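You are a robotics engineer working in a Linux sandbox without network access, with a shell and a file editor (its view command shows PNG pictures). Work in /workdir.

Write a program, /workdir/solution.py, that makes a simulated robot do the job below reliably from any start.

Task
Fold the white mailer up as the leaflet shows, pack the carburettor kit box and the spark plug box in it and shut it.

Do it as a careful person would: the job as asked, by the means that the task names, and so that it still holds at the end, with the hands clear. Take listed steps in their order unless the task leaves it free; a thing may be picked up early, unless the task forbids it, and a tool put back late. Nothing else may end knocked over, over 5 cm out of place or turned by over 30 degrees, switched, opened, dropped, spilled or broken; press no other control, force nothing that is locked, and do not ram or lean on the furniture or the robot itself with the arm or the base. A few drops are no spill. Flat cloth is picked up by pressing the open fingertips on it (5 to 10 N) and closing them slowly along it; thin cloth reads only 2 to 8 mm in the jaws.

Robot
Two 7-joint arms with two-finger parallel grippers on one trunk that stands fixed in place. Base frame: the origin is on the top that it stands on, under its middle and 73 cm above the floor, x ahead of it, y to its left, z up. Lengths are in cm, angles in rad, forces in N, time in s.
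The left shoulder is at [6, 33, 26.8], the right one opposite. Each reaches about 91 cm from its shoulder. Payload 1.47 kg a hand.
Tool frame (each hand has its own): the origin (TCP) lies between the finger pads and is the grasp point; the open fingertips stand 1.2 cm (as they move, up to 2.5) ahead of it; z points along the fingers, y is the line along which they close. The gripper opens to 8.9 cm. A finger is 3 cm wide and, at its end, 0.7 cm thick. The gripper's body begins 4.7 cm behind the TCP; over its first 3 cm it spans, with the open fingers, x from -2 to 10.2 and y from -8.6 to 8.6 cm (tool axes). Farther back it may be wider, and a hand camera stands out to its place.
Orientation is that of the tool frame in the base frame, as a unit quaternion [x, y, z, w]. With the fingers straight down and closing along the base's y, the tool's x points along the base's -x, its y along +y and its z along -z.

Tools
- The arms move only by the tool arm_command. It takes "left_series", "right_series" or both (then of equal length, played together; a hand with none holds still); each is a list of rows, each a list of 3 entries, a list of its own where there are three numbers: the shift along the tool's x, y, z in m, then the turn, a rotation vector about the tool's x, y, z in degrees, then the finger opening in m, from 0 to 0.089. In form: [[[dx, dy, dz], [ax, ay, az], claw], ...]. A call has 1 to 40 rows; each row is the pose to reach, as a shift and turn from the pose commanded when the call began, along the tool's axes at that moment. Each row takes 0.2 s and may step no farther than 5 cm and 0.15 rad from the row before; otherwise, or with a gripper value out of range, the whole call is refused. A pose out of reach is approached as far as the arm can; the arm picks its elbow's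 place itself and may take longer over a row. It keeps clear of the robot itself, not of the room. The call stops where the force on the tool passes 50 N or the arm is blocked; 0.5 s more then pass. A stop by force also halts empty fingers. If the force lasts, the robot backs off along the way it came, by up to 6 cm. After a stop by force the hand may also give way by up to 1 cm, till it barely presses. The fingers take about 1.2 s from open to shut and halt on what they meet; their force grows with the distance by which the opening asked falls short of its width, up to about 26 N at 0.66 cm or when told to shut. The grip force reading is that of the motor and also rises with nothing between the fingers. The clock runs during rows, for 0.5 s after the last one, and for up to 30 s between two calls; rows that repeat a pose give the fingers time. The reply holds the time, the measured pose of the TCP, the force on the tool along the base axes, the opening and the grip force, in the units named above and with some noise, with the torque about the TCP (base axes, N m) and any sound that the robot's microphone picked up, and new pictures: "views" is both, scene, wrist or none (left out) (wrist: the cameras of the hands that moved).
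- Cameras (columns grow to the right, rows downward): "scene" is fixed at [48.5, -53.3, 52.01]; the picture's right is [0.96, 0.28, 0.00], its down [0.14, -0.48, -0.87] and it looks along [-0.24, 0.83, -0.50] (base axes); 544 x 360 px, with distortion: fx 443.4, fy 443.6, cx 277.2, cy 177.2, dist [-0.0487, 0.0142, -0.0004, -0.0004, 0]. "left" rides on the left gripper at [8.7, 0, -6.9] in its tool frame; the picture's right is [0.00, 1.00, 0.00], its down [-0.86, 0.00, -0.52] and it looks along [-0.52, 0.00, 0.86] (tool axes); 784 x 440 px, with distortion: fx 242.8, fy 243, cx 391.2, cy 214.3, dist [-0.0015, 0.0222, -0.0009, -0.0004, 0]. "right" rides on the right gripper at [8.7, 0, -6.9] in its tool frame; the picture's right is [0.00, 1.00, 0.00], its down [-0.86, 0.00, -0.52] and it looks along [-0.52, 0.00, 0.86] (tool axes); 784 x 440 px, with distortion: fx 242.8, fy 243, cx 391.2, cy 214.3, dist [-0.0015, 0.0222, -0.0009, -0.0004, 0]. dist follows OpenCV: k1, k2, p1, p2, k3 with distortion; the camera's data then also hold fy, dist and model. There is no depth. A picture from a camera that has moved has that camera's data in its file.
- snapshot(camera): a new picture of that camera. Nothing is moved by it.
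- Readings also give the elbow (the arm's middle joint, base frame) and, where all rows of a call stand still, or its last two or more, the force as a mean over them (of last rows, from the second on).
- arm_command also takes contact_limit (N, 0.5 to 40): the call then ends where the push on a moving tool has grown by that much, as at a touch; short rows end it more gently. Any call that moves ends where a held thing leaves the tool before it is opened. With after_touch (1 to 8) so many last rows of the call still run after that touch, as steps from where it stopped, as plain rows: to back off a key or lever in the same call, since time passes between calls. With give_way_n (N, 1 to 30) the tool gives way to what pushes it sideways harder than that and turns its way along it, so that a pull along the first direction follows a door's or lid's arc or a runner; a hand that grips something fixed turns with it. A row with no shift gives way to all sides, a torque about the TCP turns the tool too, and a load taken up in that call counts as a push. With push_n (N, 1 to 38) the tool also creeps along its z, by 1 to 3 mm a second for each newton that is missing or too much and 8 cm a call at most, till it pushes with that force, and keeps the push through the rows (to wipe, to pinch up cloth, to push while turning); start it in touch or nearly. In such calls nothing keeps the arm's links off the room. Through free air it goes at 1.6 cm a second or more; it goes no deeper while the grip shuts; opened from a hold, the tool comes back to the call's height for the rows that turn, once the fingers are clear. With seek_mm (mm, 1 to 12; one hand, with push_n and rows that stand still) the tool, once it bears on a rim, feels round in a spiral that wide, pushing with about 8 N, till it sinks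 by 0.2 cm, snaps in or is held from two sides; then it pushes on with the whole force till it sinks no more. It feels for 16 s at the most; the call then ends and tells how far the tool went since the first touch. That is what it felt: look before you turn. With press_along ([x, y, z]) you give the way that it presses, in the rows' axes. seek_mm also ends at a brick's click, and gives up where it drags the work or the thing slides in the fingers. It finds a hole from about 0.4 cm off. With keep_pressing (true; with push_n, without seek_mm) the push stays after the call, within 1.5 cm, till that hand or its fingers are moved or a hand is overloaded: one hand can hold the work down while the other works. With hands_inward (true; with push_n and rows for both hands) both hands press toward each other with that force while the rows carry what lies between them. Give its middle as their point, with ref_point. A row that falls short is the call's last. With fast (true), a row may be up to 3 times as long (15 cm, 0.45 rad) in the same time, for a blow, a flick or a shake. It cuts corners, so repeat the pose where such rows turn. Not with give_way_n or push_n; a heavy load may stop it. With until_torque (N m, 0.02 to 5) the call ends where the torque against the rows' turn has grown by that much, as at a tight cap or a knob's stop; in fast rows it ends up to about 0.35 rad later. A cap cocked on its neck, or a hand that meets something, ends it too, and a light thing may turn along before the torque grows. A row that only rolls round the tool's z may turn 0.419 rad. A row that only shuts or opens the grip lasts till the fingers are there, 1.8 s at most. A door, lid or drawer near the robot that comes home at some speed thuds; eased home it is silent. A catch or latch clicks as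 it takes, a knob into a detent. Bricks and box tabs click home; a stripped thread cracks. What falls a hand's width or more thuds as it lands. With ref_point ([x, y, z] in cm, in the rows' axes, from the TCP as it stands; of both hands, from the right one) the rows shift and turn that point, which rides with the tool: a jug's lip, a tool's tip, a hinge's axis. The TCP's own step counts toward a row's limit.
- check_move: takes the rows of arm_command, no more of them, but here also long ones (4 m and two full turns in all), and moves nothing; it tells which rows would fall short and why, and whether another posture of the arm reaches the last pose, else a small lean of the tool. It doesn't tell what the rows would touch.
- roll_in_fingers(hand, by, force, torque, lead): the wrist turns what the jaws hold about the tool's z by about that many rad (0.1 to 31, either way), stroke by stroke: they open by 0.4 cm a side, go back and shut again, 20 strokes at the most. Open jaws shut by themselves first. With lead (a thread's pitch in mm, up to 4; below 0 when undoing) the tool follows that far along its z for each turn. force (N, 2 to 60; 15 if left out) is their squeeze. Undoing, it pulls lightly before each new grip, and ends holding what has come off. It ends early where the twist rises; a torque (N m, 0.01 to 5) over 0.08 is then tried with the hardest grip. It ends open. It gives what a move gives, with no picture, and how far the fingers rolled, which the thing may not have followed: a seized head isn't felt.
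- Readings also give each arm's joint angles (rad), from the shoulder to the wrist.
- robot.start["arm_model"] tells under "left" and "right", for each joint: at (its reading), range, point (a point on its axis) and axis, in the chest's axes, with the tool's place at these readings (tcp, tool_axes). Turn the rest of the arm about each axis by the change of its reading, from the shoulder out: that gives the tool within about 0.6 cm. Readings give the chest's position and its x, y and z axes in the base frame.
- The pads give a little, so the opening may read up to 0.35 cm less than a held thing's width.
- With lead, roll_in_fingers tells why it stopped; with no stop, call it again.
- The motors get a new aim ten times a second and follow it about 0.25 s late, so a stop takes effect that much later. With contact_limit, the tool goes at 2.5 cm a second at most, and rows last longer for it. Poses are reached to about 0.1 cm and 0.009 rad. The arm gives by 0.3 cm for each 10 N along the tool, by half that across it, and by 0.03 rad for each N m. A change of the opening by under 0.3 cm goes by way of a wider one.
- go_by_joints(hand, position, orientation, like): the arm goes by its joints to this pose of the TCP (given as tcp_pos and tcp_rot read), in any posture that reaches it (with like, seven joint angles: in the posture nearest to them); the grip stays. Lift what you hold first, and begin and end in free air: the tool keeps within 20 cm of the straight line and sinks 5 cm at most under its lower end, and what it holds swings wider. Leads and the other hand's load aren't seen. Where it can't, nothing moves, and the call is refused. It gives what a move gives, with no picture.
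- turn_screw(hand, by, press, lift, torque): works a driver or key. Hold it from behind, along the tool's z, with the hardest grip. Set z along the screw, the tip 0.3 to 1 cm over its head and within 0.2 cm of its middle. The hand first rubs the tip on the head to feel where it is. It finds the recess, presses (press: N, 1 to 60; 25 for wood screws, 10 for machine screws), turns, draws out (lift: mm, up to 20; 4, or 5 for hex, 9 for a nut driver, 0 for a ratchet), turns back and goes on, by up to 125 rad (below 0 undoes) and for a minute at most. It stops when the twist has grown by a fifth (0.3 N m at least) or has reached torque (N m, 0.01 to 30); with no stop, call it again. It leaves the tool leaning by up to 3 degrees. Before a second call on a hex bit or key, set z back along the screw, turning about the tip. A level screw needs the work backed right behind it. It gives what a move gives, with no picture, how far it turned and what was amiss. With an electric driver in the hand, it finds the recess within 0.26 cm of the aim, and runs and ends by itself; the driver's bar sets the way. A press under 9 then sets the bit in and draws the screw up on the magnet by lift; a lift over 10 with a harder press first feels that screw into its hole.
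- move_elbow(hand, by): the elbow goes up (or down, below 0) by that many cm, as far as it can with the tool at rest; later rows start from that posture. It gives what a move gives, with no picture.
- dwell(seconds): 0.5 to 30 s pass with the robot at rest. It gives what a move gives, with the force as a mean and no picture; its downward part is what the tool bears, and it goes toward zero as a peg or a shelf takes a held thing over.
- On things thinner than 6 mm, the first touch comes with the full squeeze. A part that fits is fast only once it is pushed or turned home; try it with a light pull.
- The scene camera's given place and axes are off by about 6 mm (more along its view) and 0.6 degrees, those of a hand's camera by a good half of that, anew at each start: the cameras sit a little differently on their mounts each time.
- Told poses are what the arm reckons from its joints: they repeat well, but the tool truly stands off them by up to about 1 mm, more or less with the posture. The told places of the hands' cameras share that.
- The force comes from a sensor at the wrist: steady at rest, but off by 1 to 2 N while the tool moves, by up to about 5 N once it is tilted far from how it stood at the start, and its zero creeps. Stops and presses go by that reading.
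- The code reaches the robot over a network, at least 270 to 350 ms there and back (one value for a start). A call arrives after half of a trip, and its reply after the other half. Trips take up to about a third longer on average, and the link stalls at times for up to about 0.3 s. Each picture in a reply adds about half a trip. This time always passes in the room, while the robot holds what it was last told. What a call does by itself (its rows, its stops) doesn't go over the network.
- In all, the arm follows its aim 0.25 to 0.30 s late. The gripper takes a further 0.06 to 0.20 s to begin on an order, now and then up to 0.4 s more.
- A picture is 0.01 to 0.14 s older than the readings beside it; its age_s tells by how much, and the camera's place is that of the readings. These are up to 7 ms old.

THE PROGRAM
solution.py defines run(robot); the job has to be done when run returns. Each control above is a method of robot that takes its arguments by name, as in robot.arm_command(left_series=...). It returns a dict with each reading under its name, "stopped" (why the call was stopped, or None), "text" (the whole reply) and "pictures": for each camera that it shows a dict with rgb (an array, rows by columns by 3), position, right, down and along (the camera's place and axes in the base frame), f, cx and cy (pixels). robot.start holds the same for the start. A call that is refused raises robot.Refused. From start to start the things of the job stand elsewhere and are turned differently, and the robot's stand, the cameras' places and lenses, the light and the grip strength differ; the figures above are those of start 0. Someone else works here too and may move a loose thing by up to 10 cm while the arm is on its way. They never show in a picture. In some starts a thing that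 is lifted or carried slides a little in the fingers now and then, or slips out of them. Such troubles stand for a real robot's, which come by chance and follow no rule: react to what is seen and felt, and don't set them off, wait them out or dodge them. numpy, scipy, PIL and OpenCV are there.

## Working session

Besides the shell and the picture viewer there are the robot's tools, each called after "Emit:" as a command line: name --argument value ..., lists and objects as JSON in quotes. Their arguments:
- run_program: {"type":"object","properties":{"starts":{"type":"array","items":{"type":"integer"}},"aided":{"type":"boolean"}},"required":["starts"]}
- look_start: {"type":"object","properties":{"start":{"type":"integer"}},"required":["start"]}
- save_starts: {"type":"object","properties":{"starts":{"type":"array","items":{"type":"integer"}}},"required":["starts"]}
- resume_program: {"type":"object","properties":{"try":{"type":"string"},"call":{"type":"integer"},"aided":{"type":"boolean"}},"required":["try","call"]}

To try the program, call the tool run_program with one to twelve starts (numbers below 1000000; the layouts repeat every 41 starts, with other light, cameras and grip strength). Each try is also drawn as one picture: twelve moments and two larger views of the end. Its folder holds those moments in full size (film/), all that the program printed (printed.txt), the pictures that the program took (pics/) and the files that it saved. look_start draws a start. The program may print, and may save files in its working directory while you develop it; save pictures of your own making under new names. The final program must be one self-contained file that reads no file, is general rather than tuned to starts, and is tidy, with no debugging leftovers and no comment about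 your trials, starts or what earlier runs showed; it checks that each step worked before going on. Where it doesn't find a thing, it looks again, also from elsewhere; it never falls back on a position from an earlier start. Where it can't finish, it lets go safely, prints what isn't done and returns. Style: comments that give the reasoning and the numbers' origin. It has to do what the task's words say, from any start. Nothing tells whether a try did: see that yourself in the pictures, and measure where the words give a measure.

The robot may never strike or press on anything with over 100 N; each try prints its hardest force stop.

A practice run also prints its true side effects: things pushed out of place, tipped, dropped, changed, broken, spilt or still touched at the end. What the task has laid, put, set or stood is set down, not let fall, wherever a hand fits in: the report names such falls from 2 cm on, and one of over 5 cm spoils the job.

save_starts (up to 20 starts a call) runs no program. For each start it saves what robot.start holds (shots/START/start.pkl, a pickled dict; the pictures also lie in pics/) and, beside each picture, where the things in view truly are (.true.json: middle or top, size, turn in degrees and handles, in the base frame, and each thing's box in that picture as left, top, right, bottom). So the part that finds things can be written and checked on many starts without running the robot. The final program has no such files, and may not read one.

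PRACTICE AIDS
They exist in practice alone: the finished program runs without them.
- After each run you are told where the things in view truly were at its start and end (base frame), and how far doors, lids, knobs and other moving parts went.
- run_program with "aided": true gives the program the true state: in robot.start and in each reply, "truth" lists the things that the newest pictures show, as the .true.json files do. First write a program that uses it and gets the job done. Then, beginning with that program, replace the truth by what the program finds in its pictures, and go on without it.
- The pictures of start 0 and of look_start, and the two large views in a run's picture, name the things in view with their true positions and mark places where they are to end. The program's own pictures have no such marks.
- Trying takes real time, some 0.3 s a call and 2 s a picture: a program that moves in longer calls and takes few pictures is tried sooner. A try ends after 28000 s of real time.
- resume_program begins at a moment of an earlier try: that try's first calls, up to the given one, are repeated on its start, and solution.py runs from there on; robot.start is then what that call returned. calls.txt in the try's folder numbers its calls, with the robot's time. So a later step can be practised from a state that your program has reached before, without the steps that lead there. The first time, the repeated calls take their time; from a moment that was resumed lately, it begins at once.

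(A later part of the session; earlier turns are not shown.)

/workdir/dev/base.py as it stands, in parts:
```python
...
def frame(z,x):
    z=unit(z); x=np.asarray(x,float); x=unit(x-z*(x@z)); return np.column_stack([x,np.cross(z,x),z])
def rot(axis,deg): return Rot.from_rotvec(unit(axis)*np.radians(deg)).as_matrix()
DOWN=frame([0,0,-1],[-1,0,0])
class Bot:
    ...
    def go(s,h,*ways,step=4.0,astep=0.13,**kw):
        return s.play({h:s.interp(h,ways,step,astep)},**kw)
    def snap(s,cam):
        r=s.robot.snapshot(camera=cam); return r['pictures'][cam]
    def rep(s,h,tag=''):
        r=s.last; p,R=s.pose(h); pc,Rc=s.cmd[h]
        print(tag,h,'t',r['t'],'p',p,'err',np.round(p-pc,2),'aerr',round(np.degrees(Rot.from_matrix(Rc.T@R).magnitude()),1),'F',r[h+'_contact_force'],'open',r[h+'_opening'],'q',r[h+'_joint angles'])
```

View /workdir/pics/m0.png

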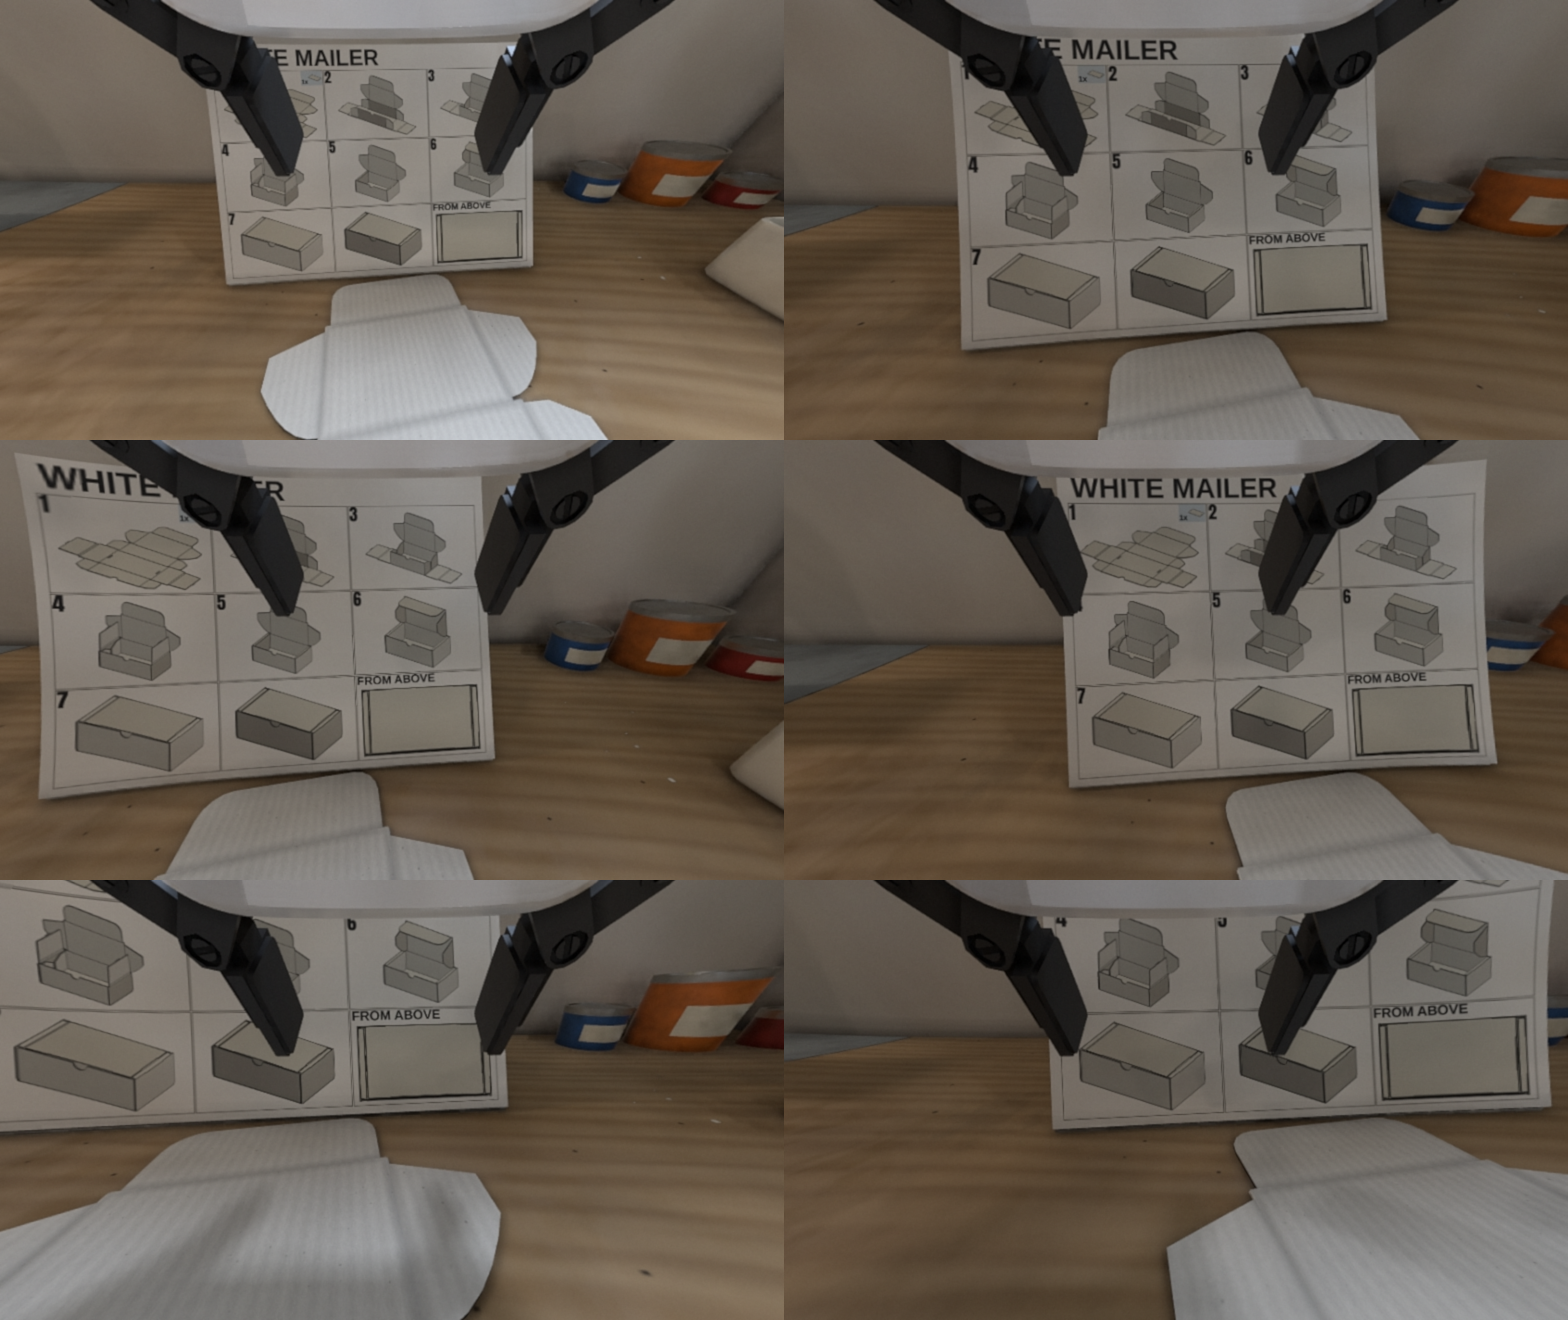

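```bash
cd /workdir/runs/004_start10/pics && python3 -c "
import cv2,numpy as np
g=lambda n:cv2.imread(f'{n}_right.png')[::-1,::-1]
def c(n,x,y,w=150,h=100): 
    im=g(n)[y:y+h,x:x+w].astype(float); im=np.clip((im-40)*2.2,0,255).astype('uint8')
    return cv2.resize(im,(540,360),interpolation=cv2.INTER_CUBIC)
ims=[c('004',50,60),c('005',320,55),c('006',555,55),c('010',15,25),c('005',320,145),c('008',595,20),c('010',15,135,165,110),c('006',430,235),c('008',595,125,165,110)]
cv2.imwrite('/workdir/pics/m0.png',np.vstack([np.hstack(ims[i*3:i*3+3]) for i in range(3)]))
cv2.imwrite('/workdir/pics/m1.png',cv2.resize(cv2.imread('012_right.png'),None,fx=2,fy=2,interpolation=cv2.INTER_CUBIC))
"
```

```text
(no output)
```

View /workdir/pics/m0.png

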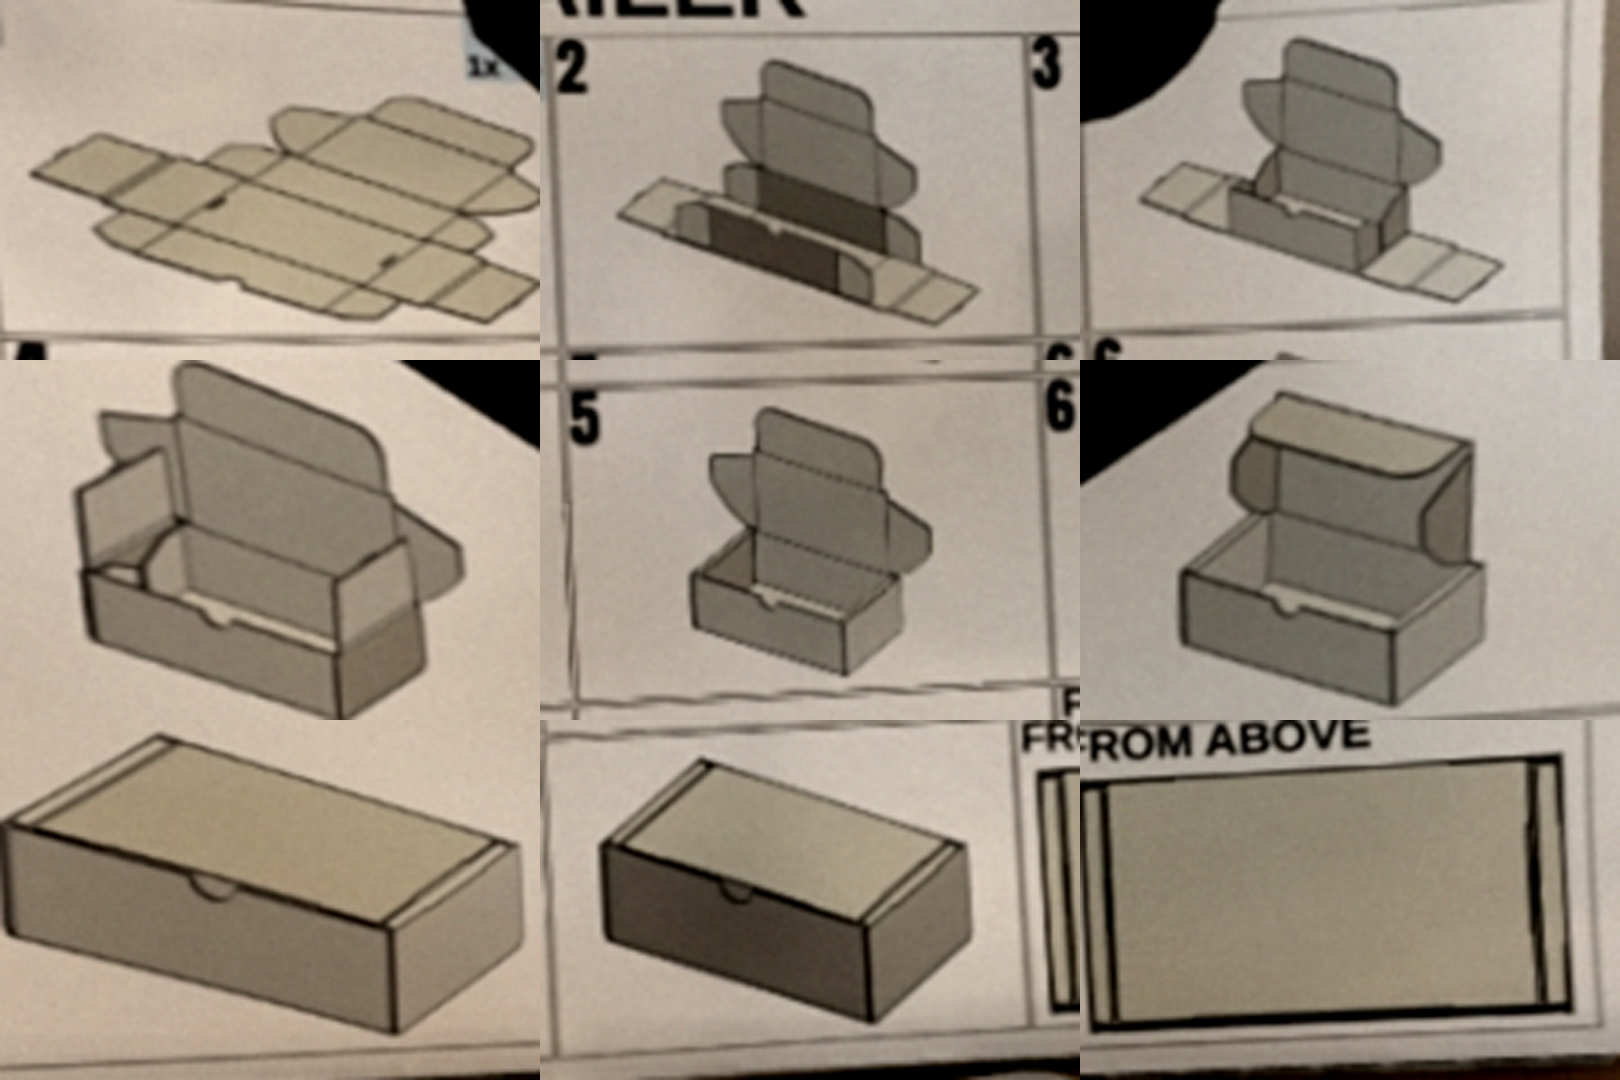

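View /workdir/pics/m1.png

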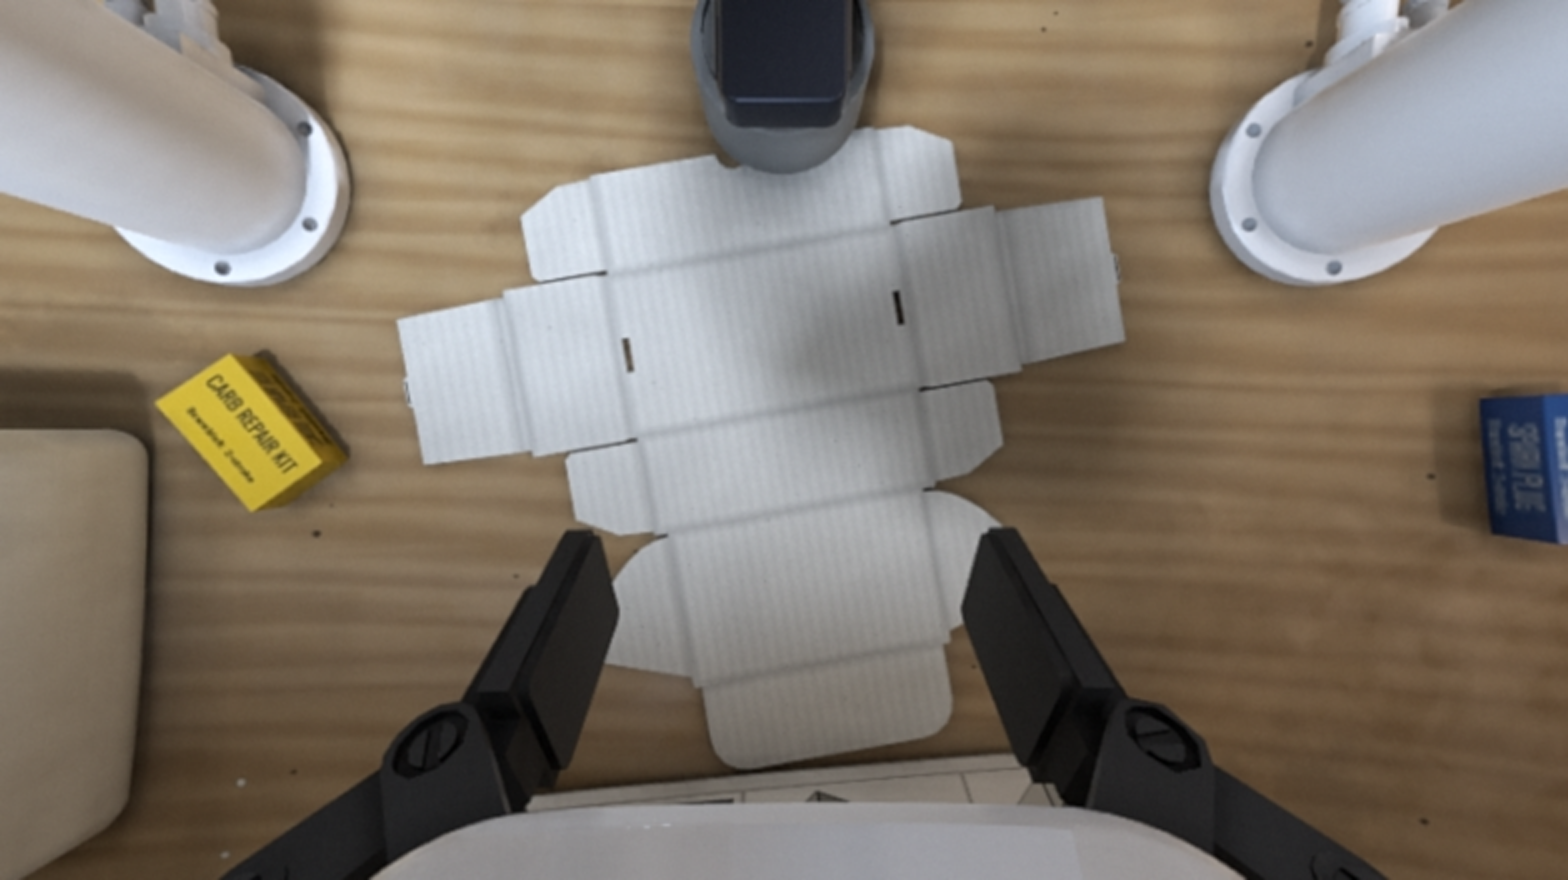

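```bash
cd /workdir/dev && cat > tools.py <<'EOF'
import numpy as np, cv2, json, sys
def load(path):
    c=json.load(open(path+'.json')); c['rgb']=cv2.imread(path+'.png')[:,:,::-1].copy(); return c
def project(c,P):
    P=np.asarray(P,float); d=P-np.array(c['position'])
    z=d@np.array(c['along']); x=d@np.array(c['right'])/z; y=d@np.array(c['down'])/z
    k1,k2,p1,p2,k3=c['dist']; r2=x*x+y*y; f=1+k1*r2+k2*r2*r2+k3*r2**3
    xd=x*f+2*p1*x*y+p2*(r2+2*x*x); yd=y*f+p1*(r2+2*y*y)+2*p2*x*y
    return np.stack([c['f']*xd+c['cx'],c['fy']*yd+c['cy']],-1)
def ortho(c,o,yaw,ur,vr,res,z=0.3):
    a=np.radians(yaw); U=np.array([np.sin(a),-np.cos(a),0]); V=np.array([np.cos(a),np.sin(a),0])
    uu,vv=np.meshgrid(np.arange(*ur,res),np.arange(*vr,res),indexing='ij')
    P=np.array([o[0],o[1],z])+uu[...,None]*U+vv[...,None]*V
    m=project(c,P).astype('float32')
    return cv2.remap(c['rgb'],m[...,0],m[...,1],cv2.INTER_CUBIC)
EOF
cat > e2.py <<'EOF'
def run(robot):
    b=Bot(robot)
    # gripper portraits: right hand still, left camera looks at it
    L=frame([0,-1,0],[0,0,1]); L=rot([1,0,0],-31)@L
    b.go('left',([35,35,32],DOWN))
    b.go('right',([32,-8,20],DOWN,0))
    b.go('left',([32,25,30],L),([32,14,22],L),views='wrist'); b.rep('left')
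    b.go('right',(None,rot([0,0,1],90)@DOWN,0)); b.snap('left'); b.rep('right')
    b.go('right',(None,None,8.9),(None,),(None,)); b.snap('left'); b.rep('right')
    b.go('left',([32,25,30],L),([30,40,30],DOWN))
    for p in ([25,7,12],[28,-6,10],[28,20,10],[20,7,14]):
        b.go('right',(p,rot([0,1,0],31)@DOWN,8.9),views='wrist'); b.rep('right')
    print(json.dumps([(t['name'],t.get('centre'),t.get('pivot')) for t in b.last['truth']]))
EOF
cat base.py e2.py > ../solution.py
```

```text
(no output)
```

Emit:
run_program --starts '[13]' --aided true

```text
start 13: the program ran to its end; ended at 31 s after 12 calls; force stops 0; side effects: none; picture: runs/005_start13/film.png
truly, at the start (base frame, cm): white mailer middle [30.9, 1.8, 0.2], turned 87.0 degrees; carburettor kit box middle [17.1, 23.5, 0.9], turned 7.0 degrees; white mailer inside top [30.5, 1.8, 0.3], turned 87.0 degrees; spark plug box middle [11.0, -16.7, 1.1], turned 167.0 degrees; white mailer left front ear middle [38.3, -9.9, 0.2], turned to -0.0 degrees (shut 90.0, open 0.0); white mailer left outer wall middle [30.1, -10.7, 0.2], turned to -0.0 degrees (shut 90.0, open 0.0); white mailer left wall top middle [29.9, -14.1, 0.2], turned to -0.0 degrees (shut 90.0, open 0.0); white mailer left inner wall middle [29.7, -17.5, 0.2], turned to -0.0 degrees (shut 90.0, open 0.0); white mailer front wall middle [39.1, 1.3, 0.2], turned to -0.0 degrees (shut 90.0, open 0.0); white mailer right inner wall middle [32.0, 21.2, 0.2], turned to -0.0 degrees (shut 90.0, open 0.0); white mailer left back ear middle [22.1, -9.0, 0.2], turned to 0.0 degrees (shut 90.0, open 0.0); white mailer right wall top middle [31.8, 17.8, 0.2], turned to -0.0 degrees (shut 90.0, open 0.0); white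 mailer right front ear middle [39.6, 12.6, 0.2], turned to -0.0 degrees (shut 90.0, open 0.0); white mailer right outer wall middle [31.6, 14.3, 0.2], turned to -0.0 degrees (shut 90.0, open 0.0); white mailer back wall middle [22.6, 2.3, 0.2], turned to -0.0 degrees (shut 90.0, open 0.0); white mailer right back ear middle [23.4, 13.5, 0.2], turned to 0.0 degrees (shut 90.0, open 0.0)
truly, at the end (base frame, cm): white mailer middle [30.9, 1.8, 0.2], turned 87.0 degrees; carburettor kit box middle [17.1, 23.5, 0.9], turned 7.0 degrees; white mailer inside top [30.5, 1.8, 0.3], turned 87.0 degrees; spark plug box middle [11.0, -16.7, 1.1], turned 167.0 degrees; white mailer back wall middle [22.6, 2.3, 0.2], turned to -0.0 degrees (shut 90.0, open 0.0); white mailer lid middle [14.4, 2.8, 0.2], turned to -0.0 degrees (shut 90.0, open 0.0); white mailer left back ear middle [22.1, -9.0, 0.2], turned to 0.0 degrees (shut 90.0, open 0.0); white mailer left lid wing middle [13.8, -7.7, 0.2], turned to 0.0 degrees (shut 90.0, open 0.0); white mailer tuck flap middle [6.7, 3.2, 0.2], turned to -0.0 degrees (shut 90.0, open 0.0); white mailer left outer wall middle [30.1, -10.7, 0.2], turned to -0.0 degrees (shut 90.0, open 0.0); white mailer right back ear middle [23.4, 13.5, 0.2], turned to 0.0 degrees (shut 90.0, open 0.0); white mailer right lid wing middle [15.1, 13.2, 0.2], turned to 0.0 degrees (shut 90.0, open 0.0); white mailer left wall top middle [29.9, -14.1, 0.2], turned to -0.0 degrees (shut 90.0, open 0.0); white mailer right outer wall middle [31.6, 14.3, 0.2], turned to -0.0 degrees (shut 90.0, open 0.0); white mailer front wall middle [39.1, 1.3, 0.2], turned to -0.0 degrees (shut 90.0, open 0.0); white mailer left inner wall middle [29.7, -17.5, 0.2],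 turned to -0.0 degrees (shut 90.0, open 0.0)
truly, parts that move: white mailer left front ear turns from 90 (shut) to 0 (open) degrees: -0 at the start, -0 to -0 on the way, -0 at the end; white mailer left outer wall turns from 90 (shut) to 0 (open) degrees: -0 at the start, -0 to -0 on the way, -0 at the end; white mailer left wall top turns from 90 (shut) to 0 (open) degrees: -0 at the start, -0 to -0 on the way, -0 at the end; white mailer left inner wall turns from 90 (shut) to 0 (open) degrees: -0 at the start, -0 to -0 on the way, -0 at the end; white mailer front wall turns from 90 (shut) to 0 (open) degrees: -0 at the start, -0 to -0 on the way, -0 at the end; white mailer right inner wall turns from 90 (shut) to 0 (open) degrees: -0 at the start, -0 to -0 on the way, -0 at the end; white mailer left back ear turns from 90 (shut) to 0 (open) degrees: 0 at the start, 0 to 0 on the way, 0 at the end; white mailer right wall top turns from 90 (shut) to 0 (open) degrees: -0 at the start, -0 to -0 on the way, -0 at the end
 left t 8.6 p [31.96 13.95 21.96] err [-0.04 -0.05 -0.04] aerr 0.3 F [0.0, 0.1, 0.4] open 8.9 q [1.571, -1.206, -2.079, 2.719, 0.85, 1.154, -2.737]
 right t 12.3 p [31.96 -7.95 19.97] err [-0.04  0.05 -0.03] aerr 0.2 F [0.0, 0.2, -0.1] open 0.0 q [2.344, -1.311, -1.107, 2.358, -1.056, 1.693, -3.058]
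 right t 15.5 p [32.06 -8.   19.95] err [ 0.06  0.   -0.05] aerr 0.2 F [0.0, 0.1, -0.1] open 8.9 q [2.344, -1.306, -1.107, 2.356, -1.056, 1.691, -3.06]
 right t 24.9 p [24.96  6.96 11.93] err [-0.04 -0.04 -0.07] aerr 0.4 F [1.8, -0.4, -0.5] open 8.9 q [2.88, -1.098, -1.672, 1.993, -0.606, 1.302, -1.642]
 right t 26.9 p [27.99 -6.04  9.98] err [-0.01 -0.04 -0.02] aerr 0.2 F [1.6, -0.5, -0.5] open 8.9 q [2.429, -1.1, -1.595, 2.265, -0.66, 1.346, -1.803]
 right t 29.1 p [27.91 12.13  9.93] err [-0.09 -7.87 -0.07] aerr 0.3 F [2.3, -0.9, -0.4] open 8.9 q [3.063, -1.368, -1.625, 1.721, -0.836, 1.475, -1.562]
 right t 30.9 p [20.   -0.94 13.98] err [ 0.   -7.94 -0.02] aerr 0.3 F [1.7, -0.9, -0.3] open 8.9 q [2.587, -1.353, -1.421, 2.309, -0.78, 1.438, -1.422]
[["white mailer", [30.9, 1.8, 0.2], null], ["carburettor kit box", [17.1, 23.5, 0.9], null], ["white mailer inside", null, null], ["spark plug box", [11.0, -16.7, 1.1], null], ["white mailer back wall", [22.6, 2.3, 0.2], [25.7, 2.1, 0.2]], ["white mailer lid", [14.4, 2.8, 0.2], [19.4, 2.5, 0.2]], ["white mailer left back ear", [22.1, -9.0, 0.2], [22.0, -6.7, 0.2]], ["white mailer left lid wing", [13.8, -7.7, 0.2], [14.1, -5.4, 0.2]], ["white mailer tuck flap", [6.7, 3.2, 0.2], [9.5, 3.0, 0.2]], ["white mailer left outer wall", [30.1, -10.7, 0.2], [30.3, -7.5, 0.2]], ["white mailer right back ear", [23.4, 13.5, 0.2], [23.0, 11.3, 0.2]], ["white mailer right lid wing", [15.1, 13.2, 0.2], [15.1, 10.9, 0.2]], ["white mailer left wall top", [29.9, -14.1, 0.2], [30.0, -13.8, 0.2]], ["white mailer right outer wall", [31.6, 14.3, 0.2], [31.4, 11.1, 0.2]], ["white mailer front wall", [39.1, 1.3, 0.2], [36.0, 1.5, 0.2]], ["white mailer left inner wall", [29.7, -17.5, 0.2], [29.9, -14.5, 0.2]]]
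```

```bash
cd /workdir/runs/005_start13/pics && ls *.png && python3 -c "
import cv2,numpy as np,glob
ims=[cv2.imread(f) for f in sorted(glob.glob('*_left.png'))[1:]]
ims=[i[::-1,::-1] for i in ims]+[cv2.imread(f) for f in sorted(glob.glob('*_right.png'))[1:]]
ims=ims[:6]
cv2.imwrite('/workdir/pics/m0.png',np.vstack([np.hstack(ims[i*2:i*2+2]) for i in range(3)]))
"
```

```text
000_left.png
000_right.png
000_scene.png
003_left.png
006_left.png
009_left.png
012_right.png
013_right.png
015_right.png
016_right.png
```

View /workdir/pics/m0.png

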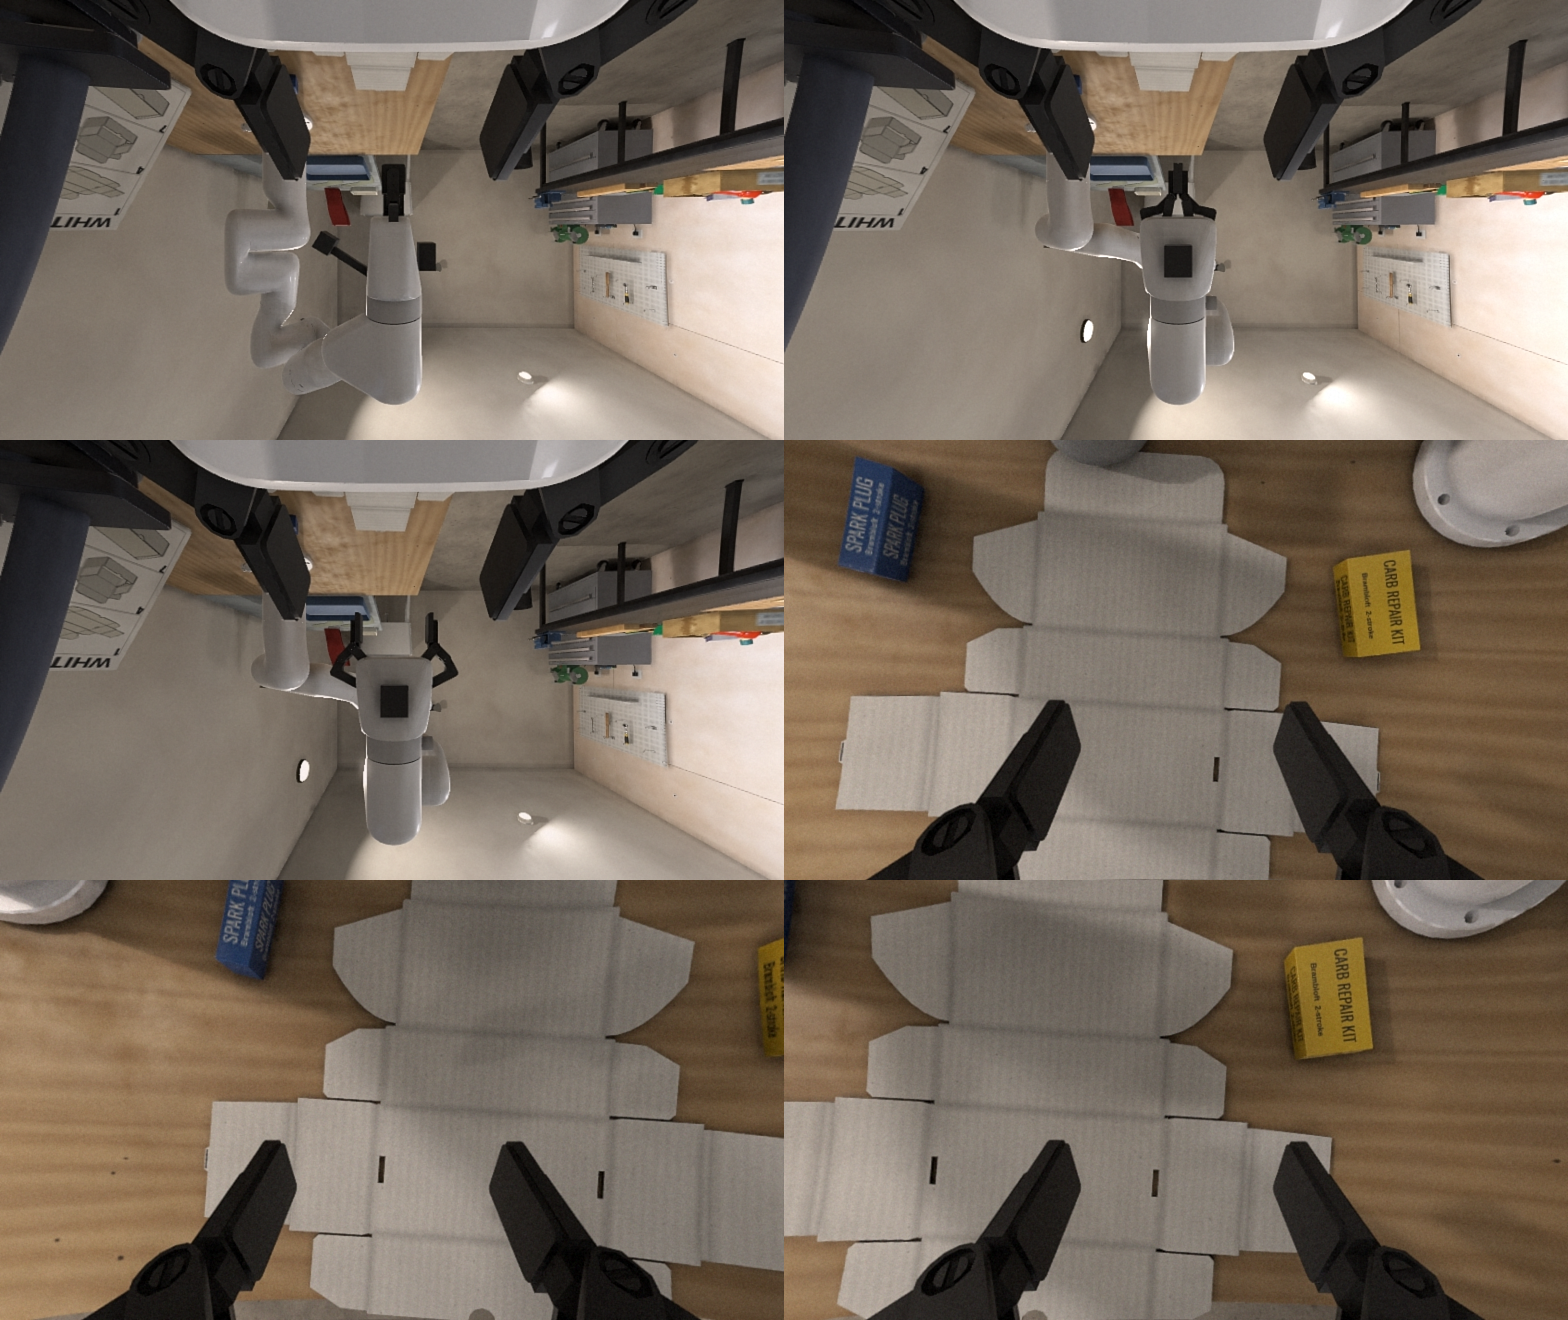

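```bash
cd /workdir/dev && python3 -c "
from tools import *
d='/workdir/runs/005_start13/pics/'
res=0.03
outs=[]
for n in ['012_right','013_right']:
    c=load(d+n)
    im=ortho(c,[30.87,1.78],86.7,(-28,13),(-24.5,2),res)
    im=np.clip((im.astype(float)-50)*1.8,0,255).astype('uint8')
    g=im.copy()
    for u in range(-28,13):
        y=int((u+28)/res); cv2.line(g,(0,y),(g.shape[1],y),(255,0,0) if u%5==0 else (0,0,255),1)
    for v in range(-24,2):
        x=int((v+24.5)/res); cv2.line(g,(x,0),(x,g.shape[0]),(255,0,0) if v%5==0 else (0,0,255),1)
    im=cv2.addWeighted(im,0.8,g,0.2,0)
    for u in range(-25,13,5): cv2.putText(im,str(u),(2,int((u+28)/res)),0,0.6,(255,255,0),2)
    for v in range(-20,2,5): cv2.putText(im,str(v),(int((v+24.5)/res),18),0,0.6,(255,255,0),2)
    outs.append(im)
cv2.imwrite('/workdir/pics/m0.png',np.hstack(outs)[:,:,::-1])
outs=[]
for n,ax in [('003_left',0),('006_left',0),('009_left',0)]:
    c=load(d+n); res=0.035
    xx,zz=np.meshgrid(np.arange(-11,9,res),np.arange(28,-4,-res))
    P=np.stack([32+xx,-8+0*xx,20+zz],-1)
    m=project(c,P).astype('float32'); im=cv2.remap(c['rgb'],m[...,0],m[...,1],cv2.INTER_CUBIC)
    im=(255*(im/255.)**0.6).astype('uint8'); g=im.copy()
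    for z in range(-4,28): y=int((28-z)/res); cv2.line(g,(0,y),(g.shape[1],y),(255,0,0) if z%5==0 else (0,0,255),1)
    for x in range(-11,9): y=int((x+11)/res); cv2.line(g,(y,0),(y,g.shape[0]),(255,0,0) if x%5==0 else (0,0,255),1)
    outs.append(cv2.addWeighted(im,0.8,g,0.2,0))
cv2.imwrite('/workdir/pics/m1.png',np.hstack(outs)[:,:,::-1])
"
```

```text
(no output)
```

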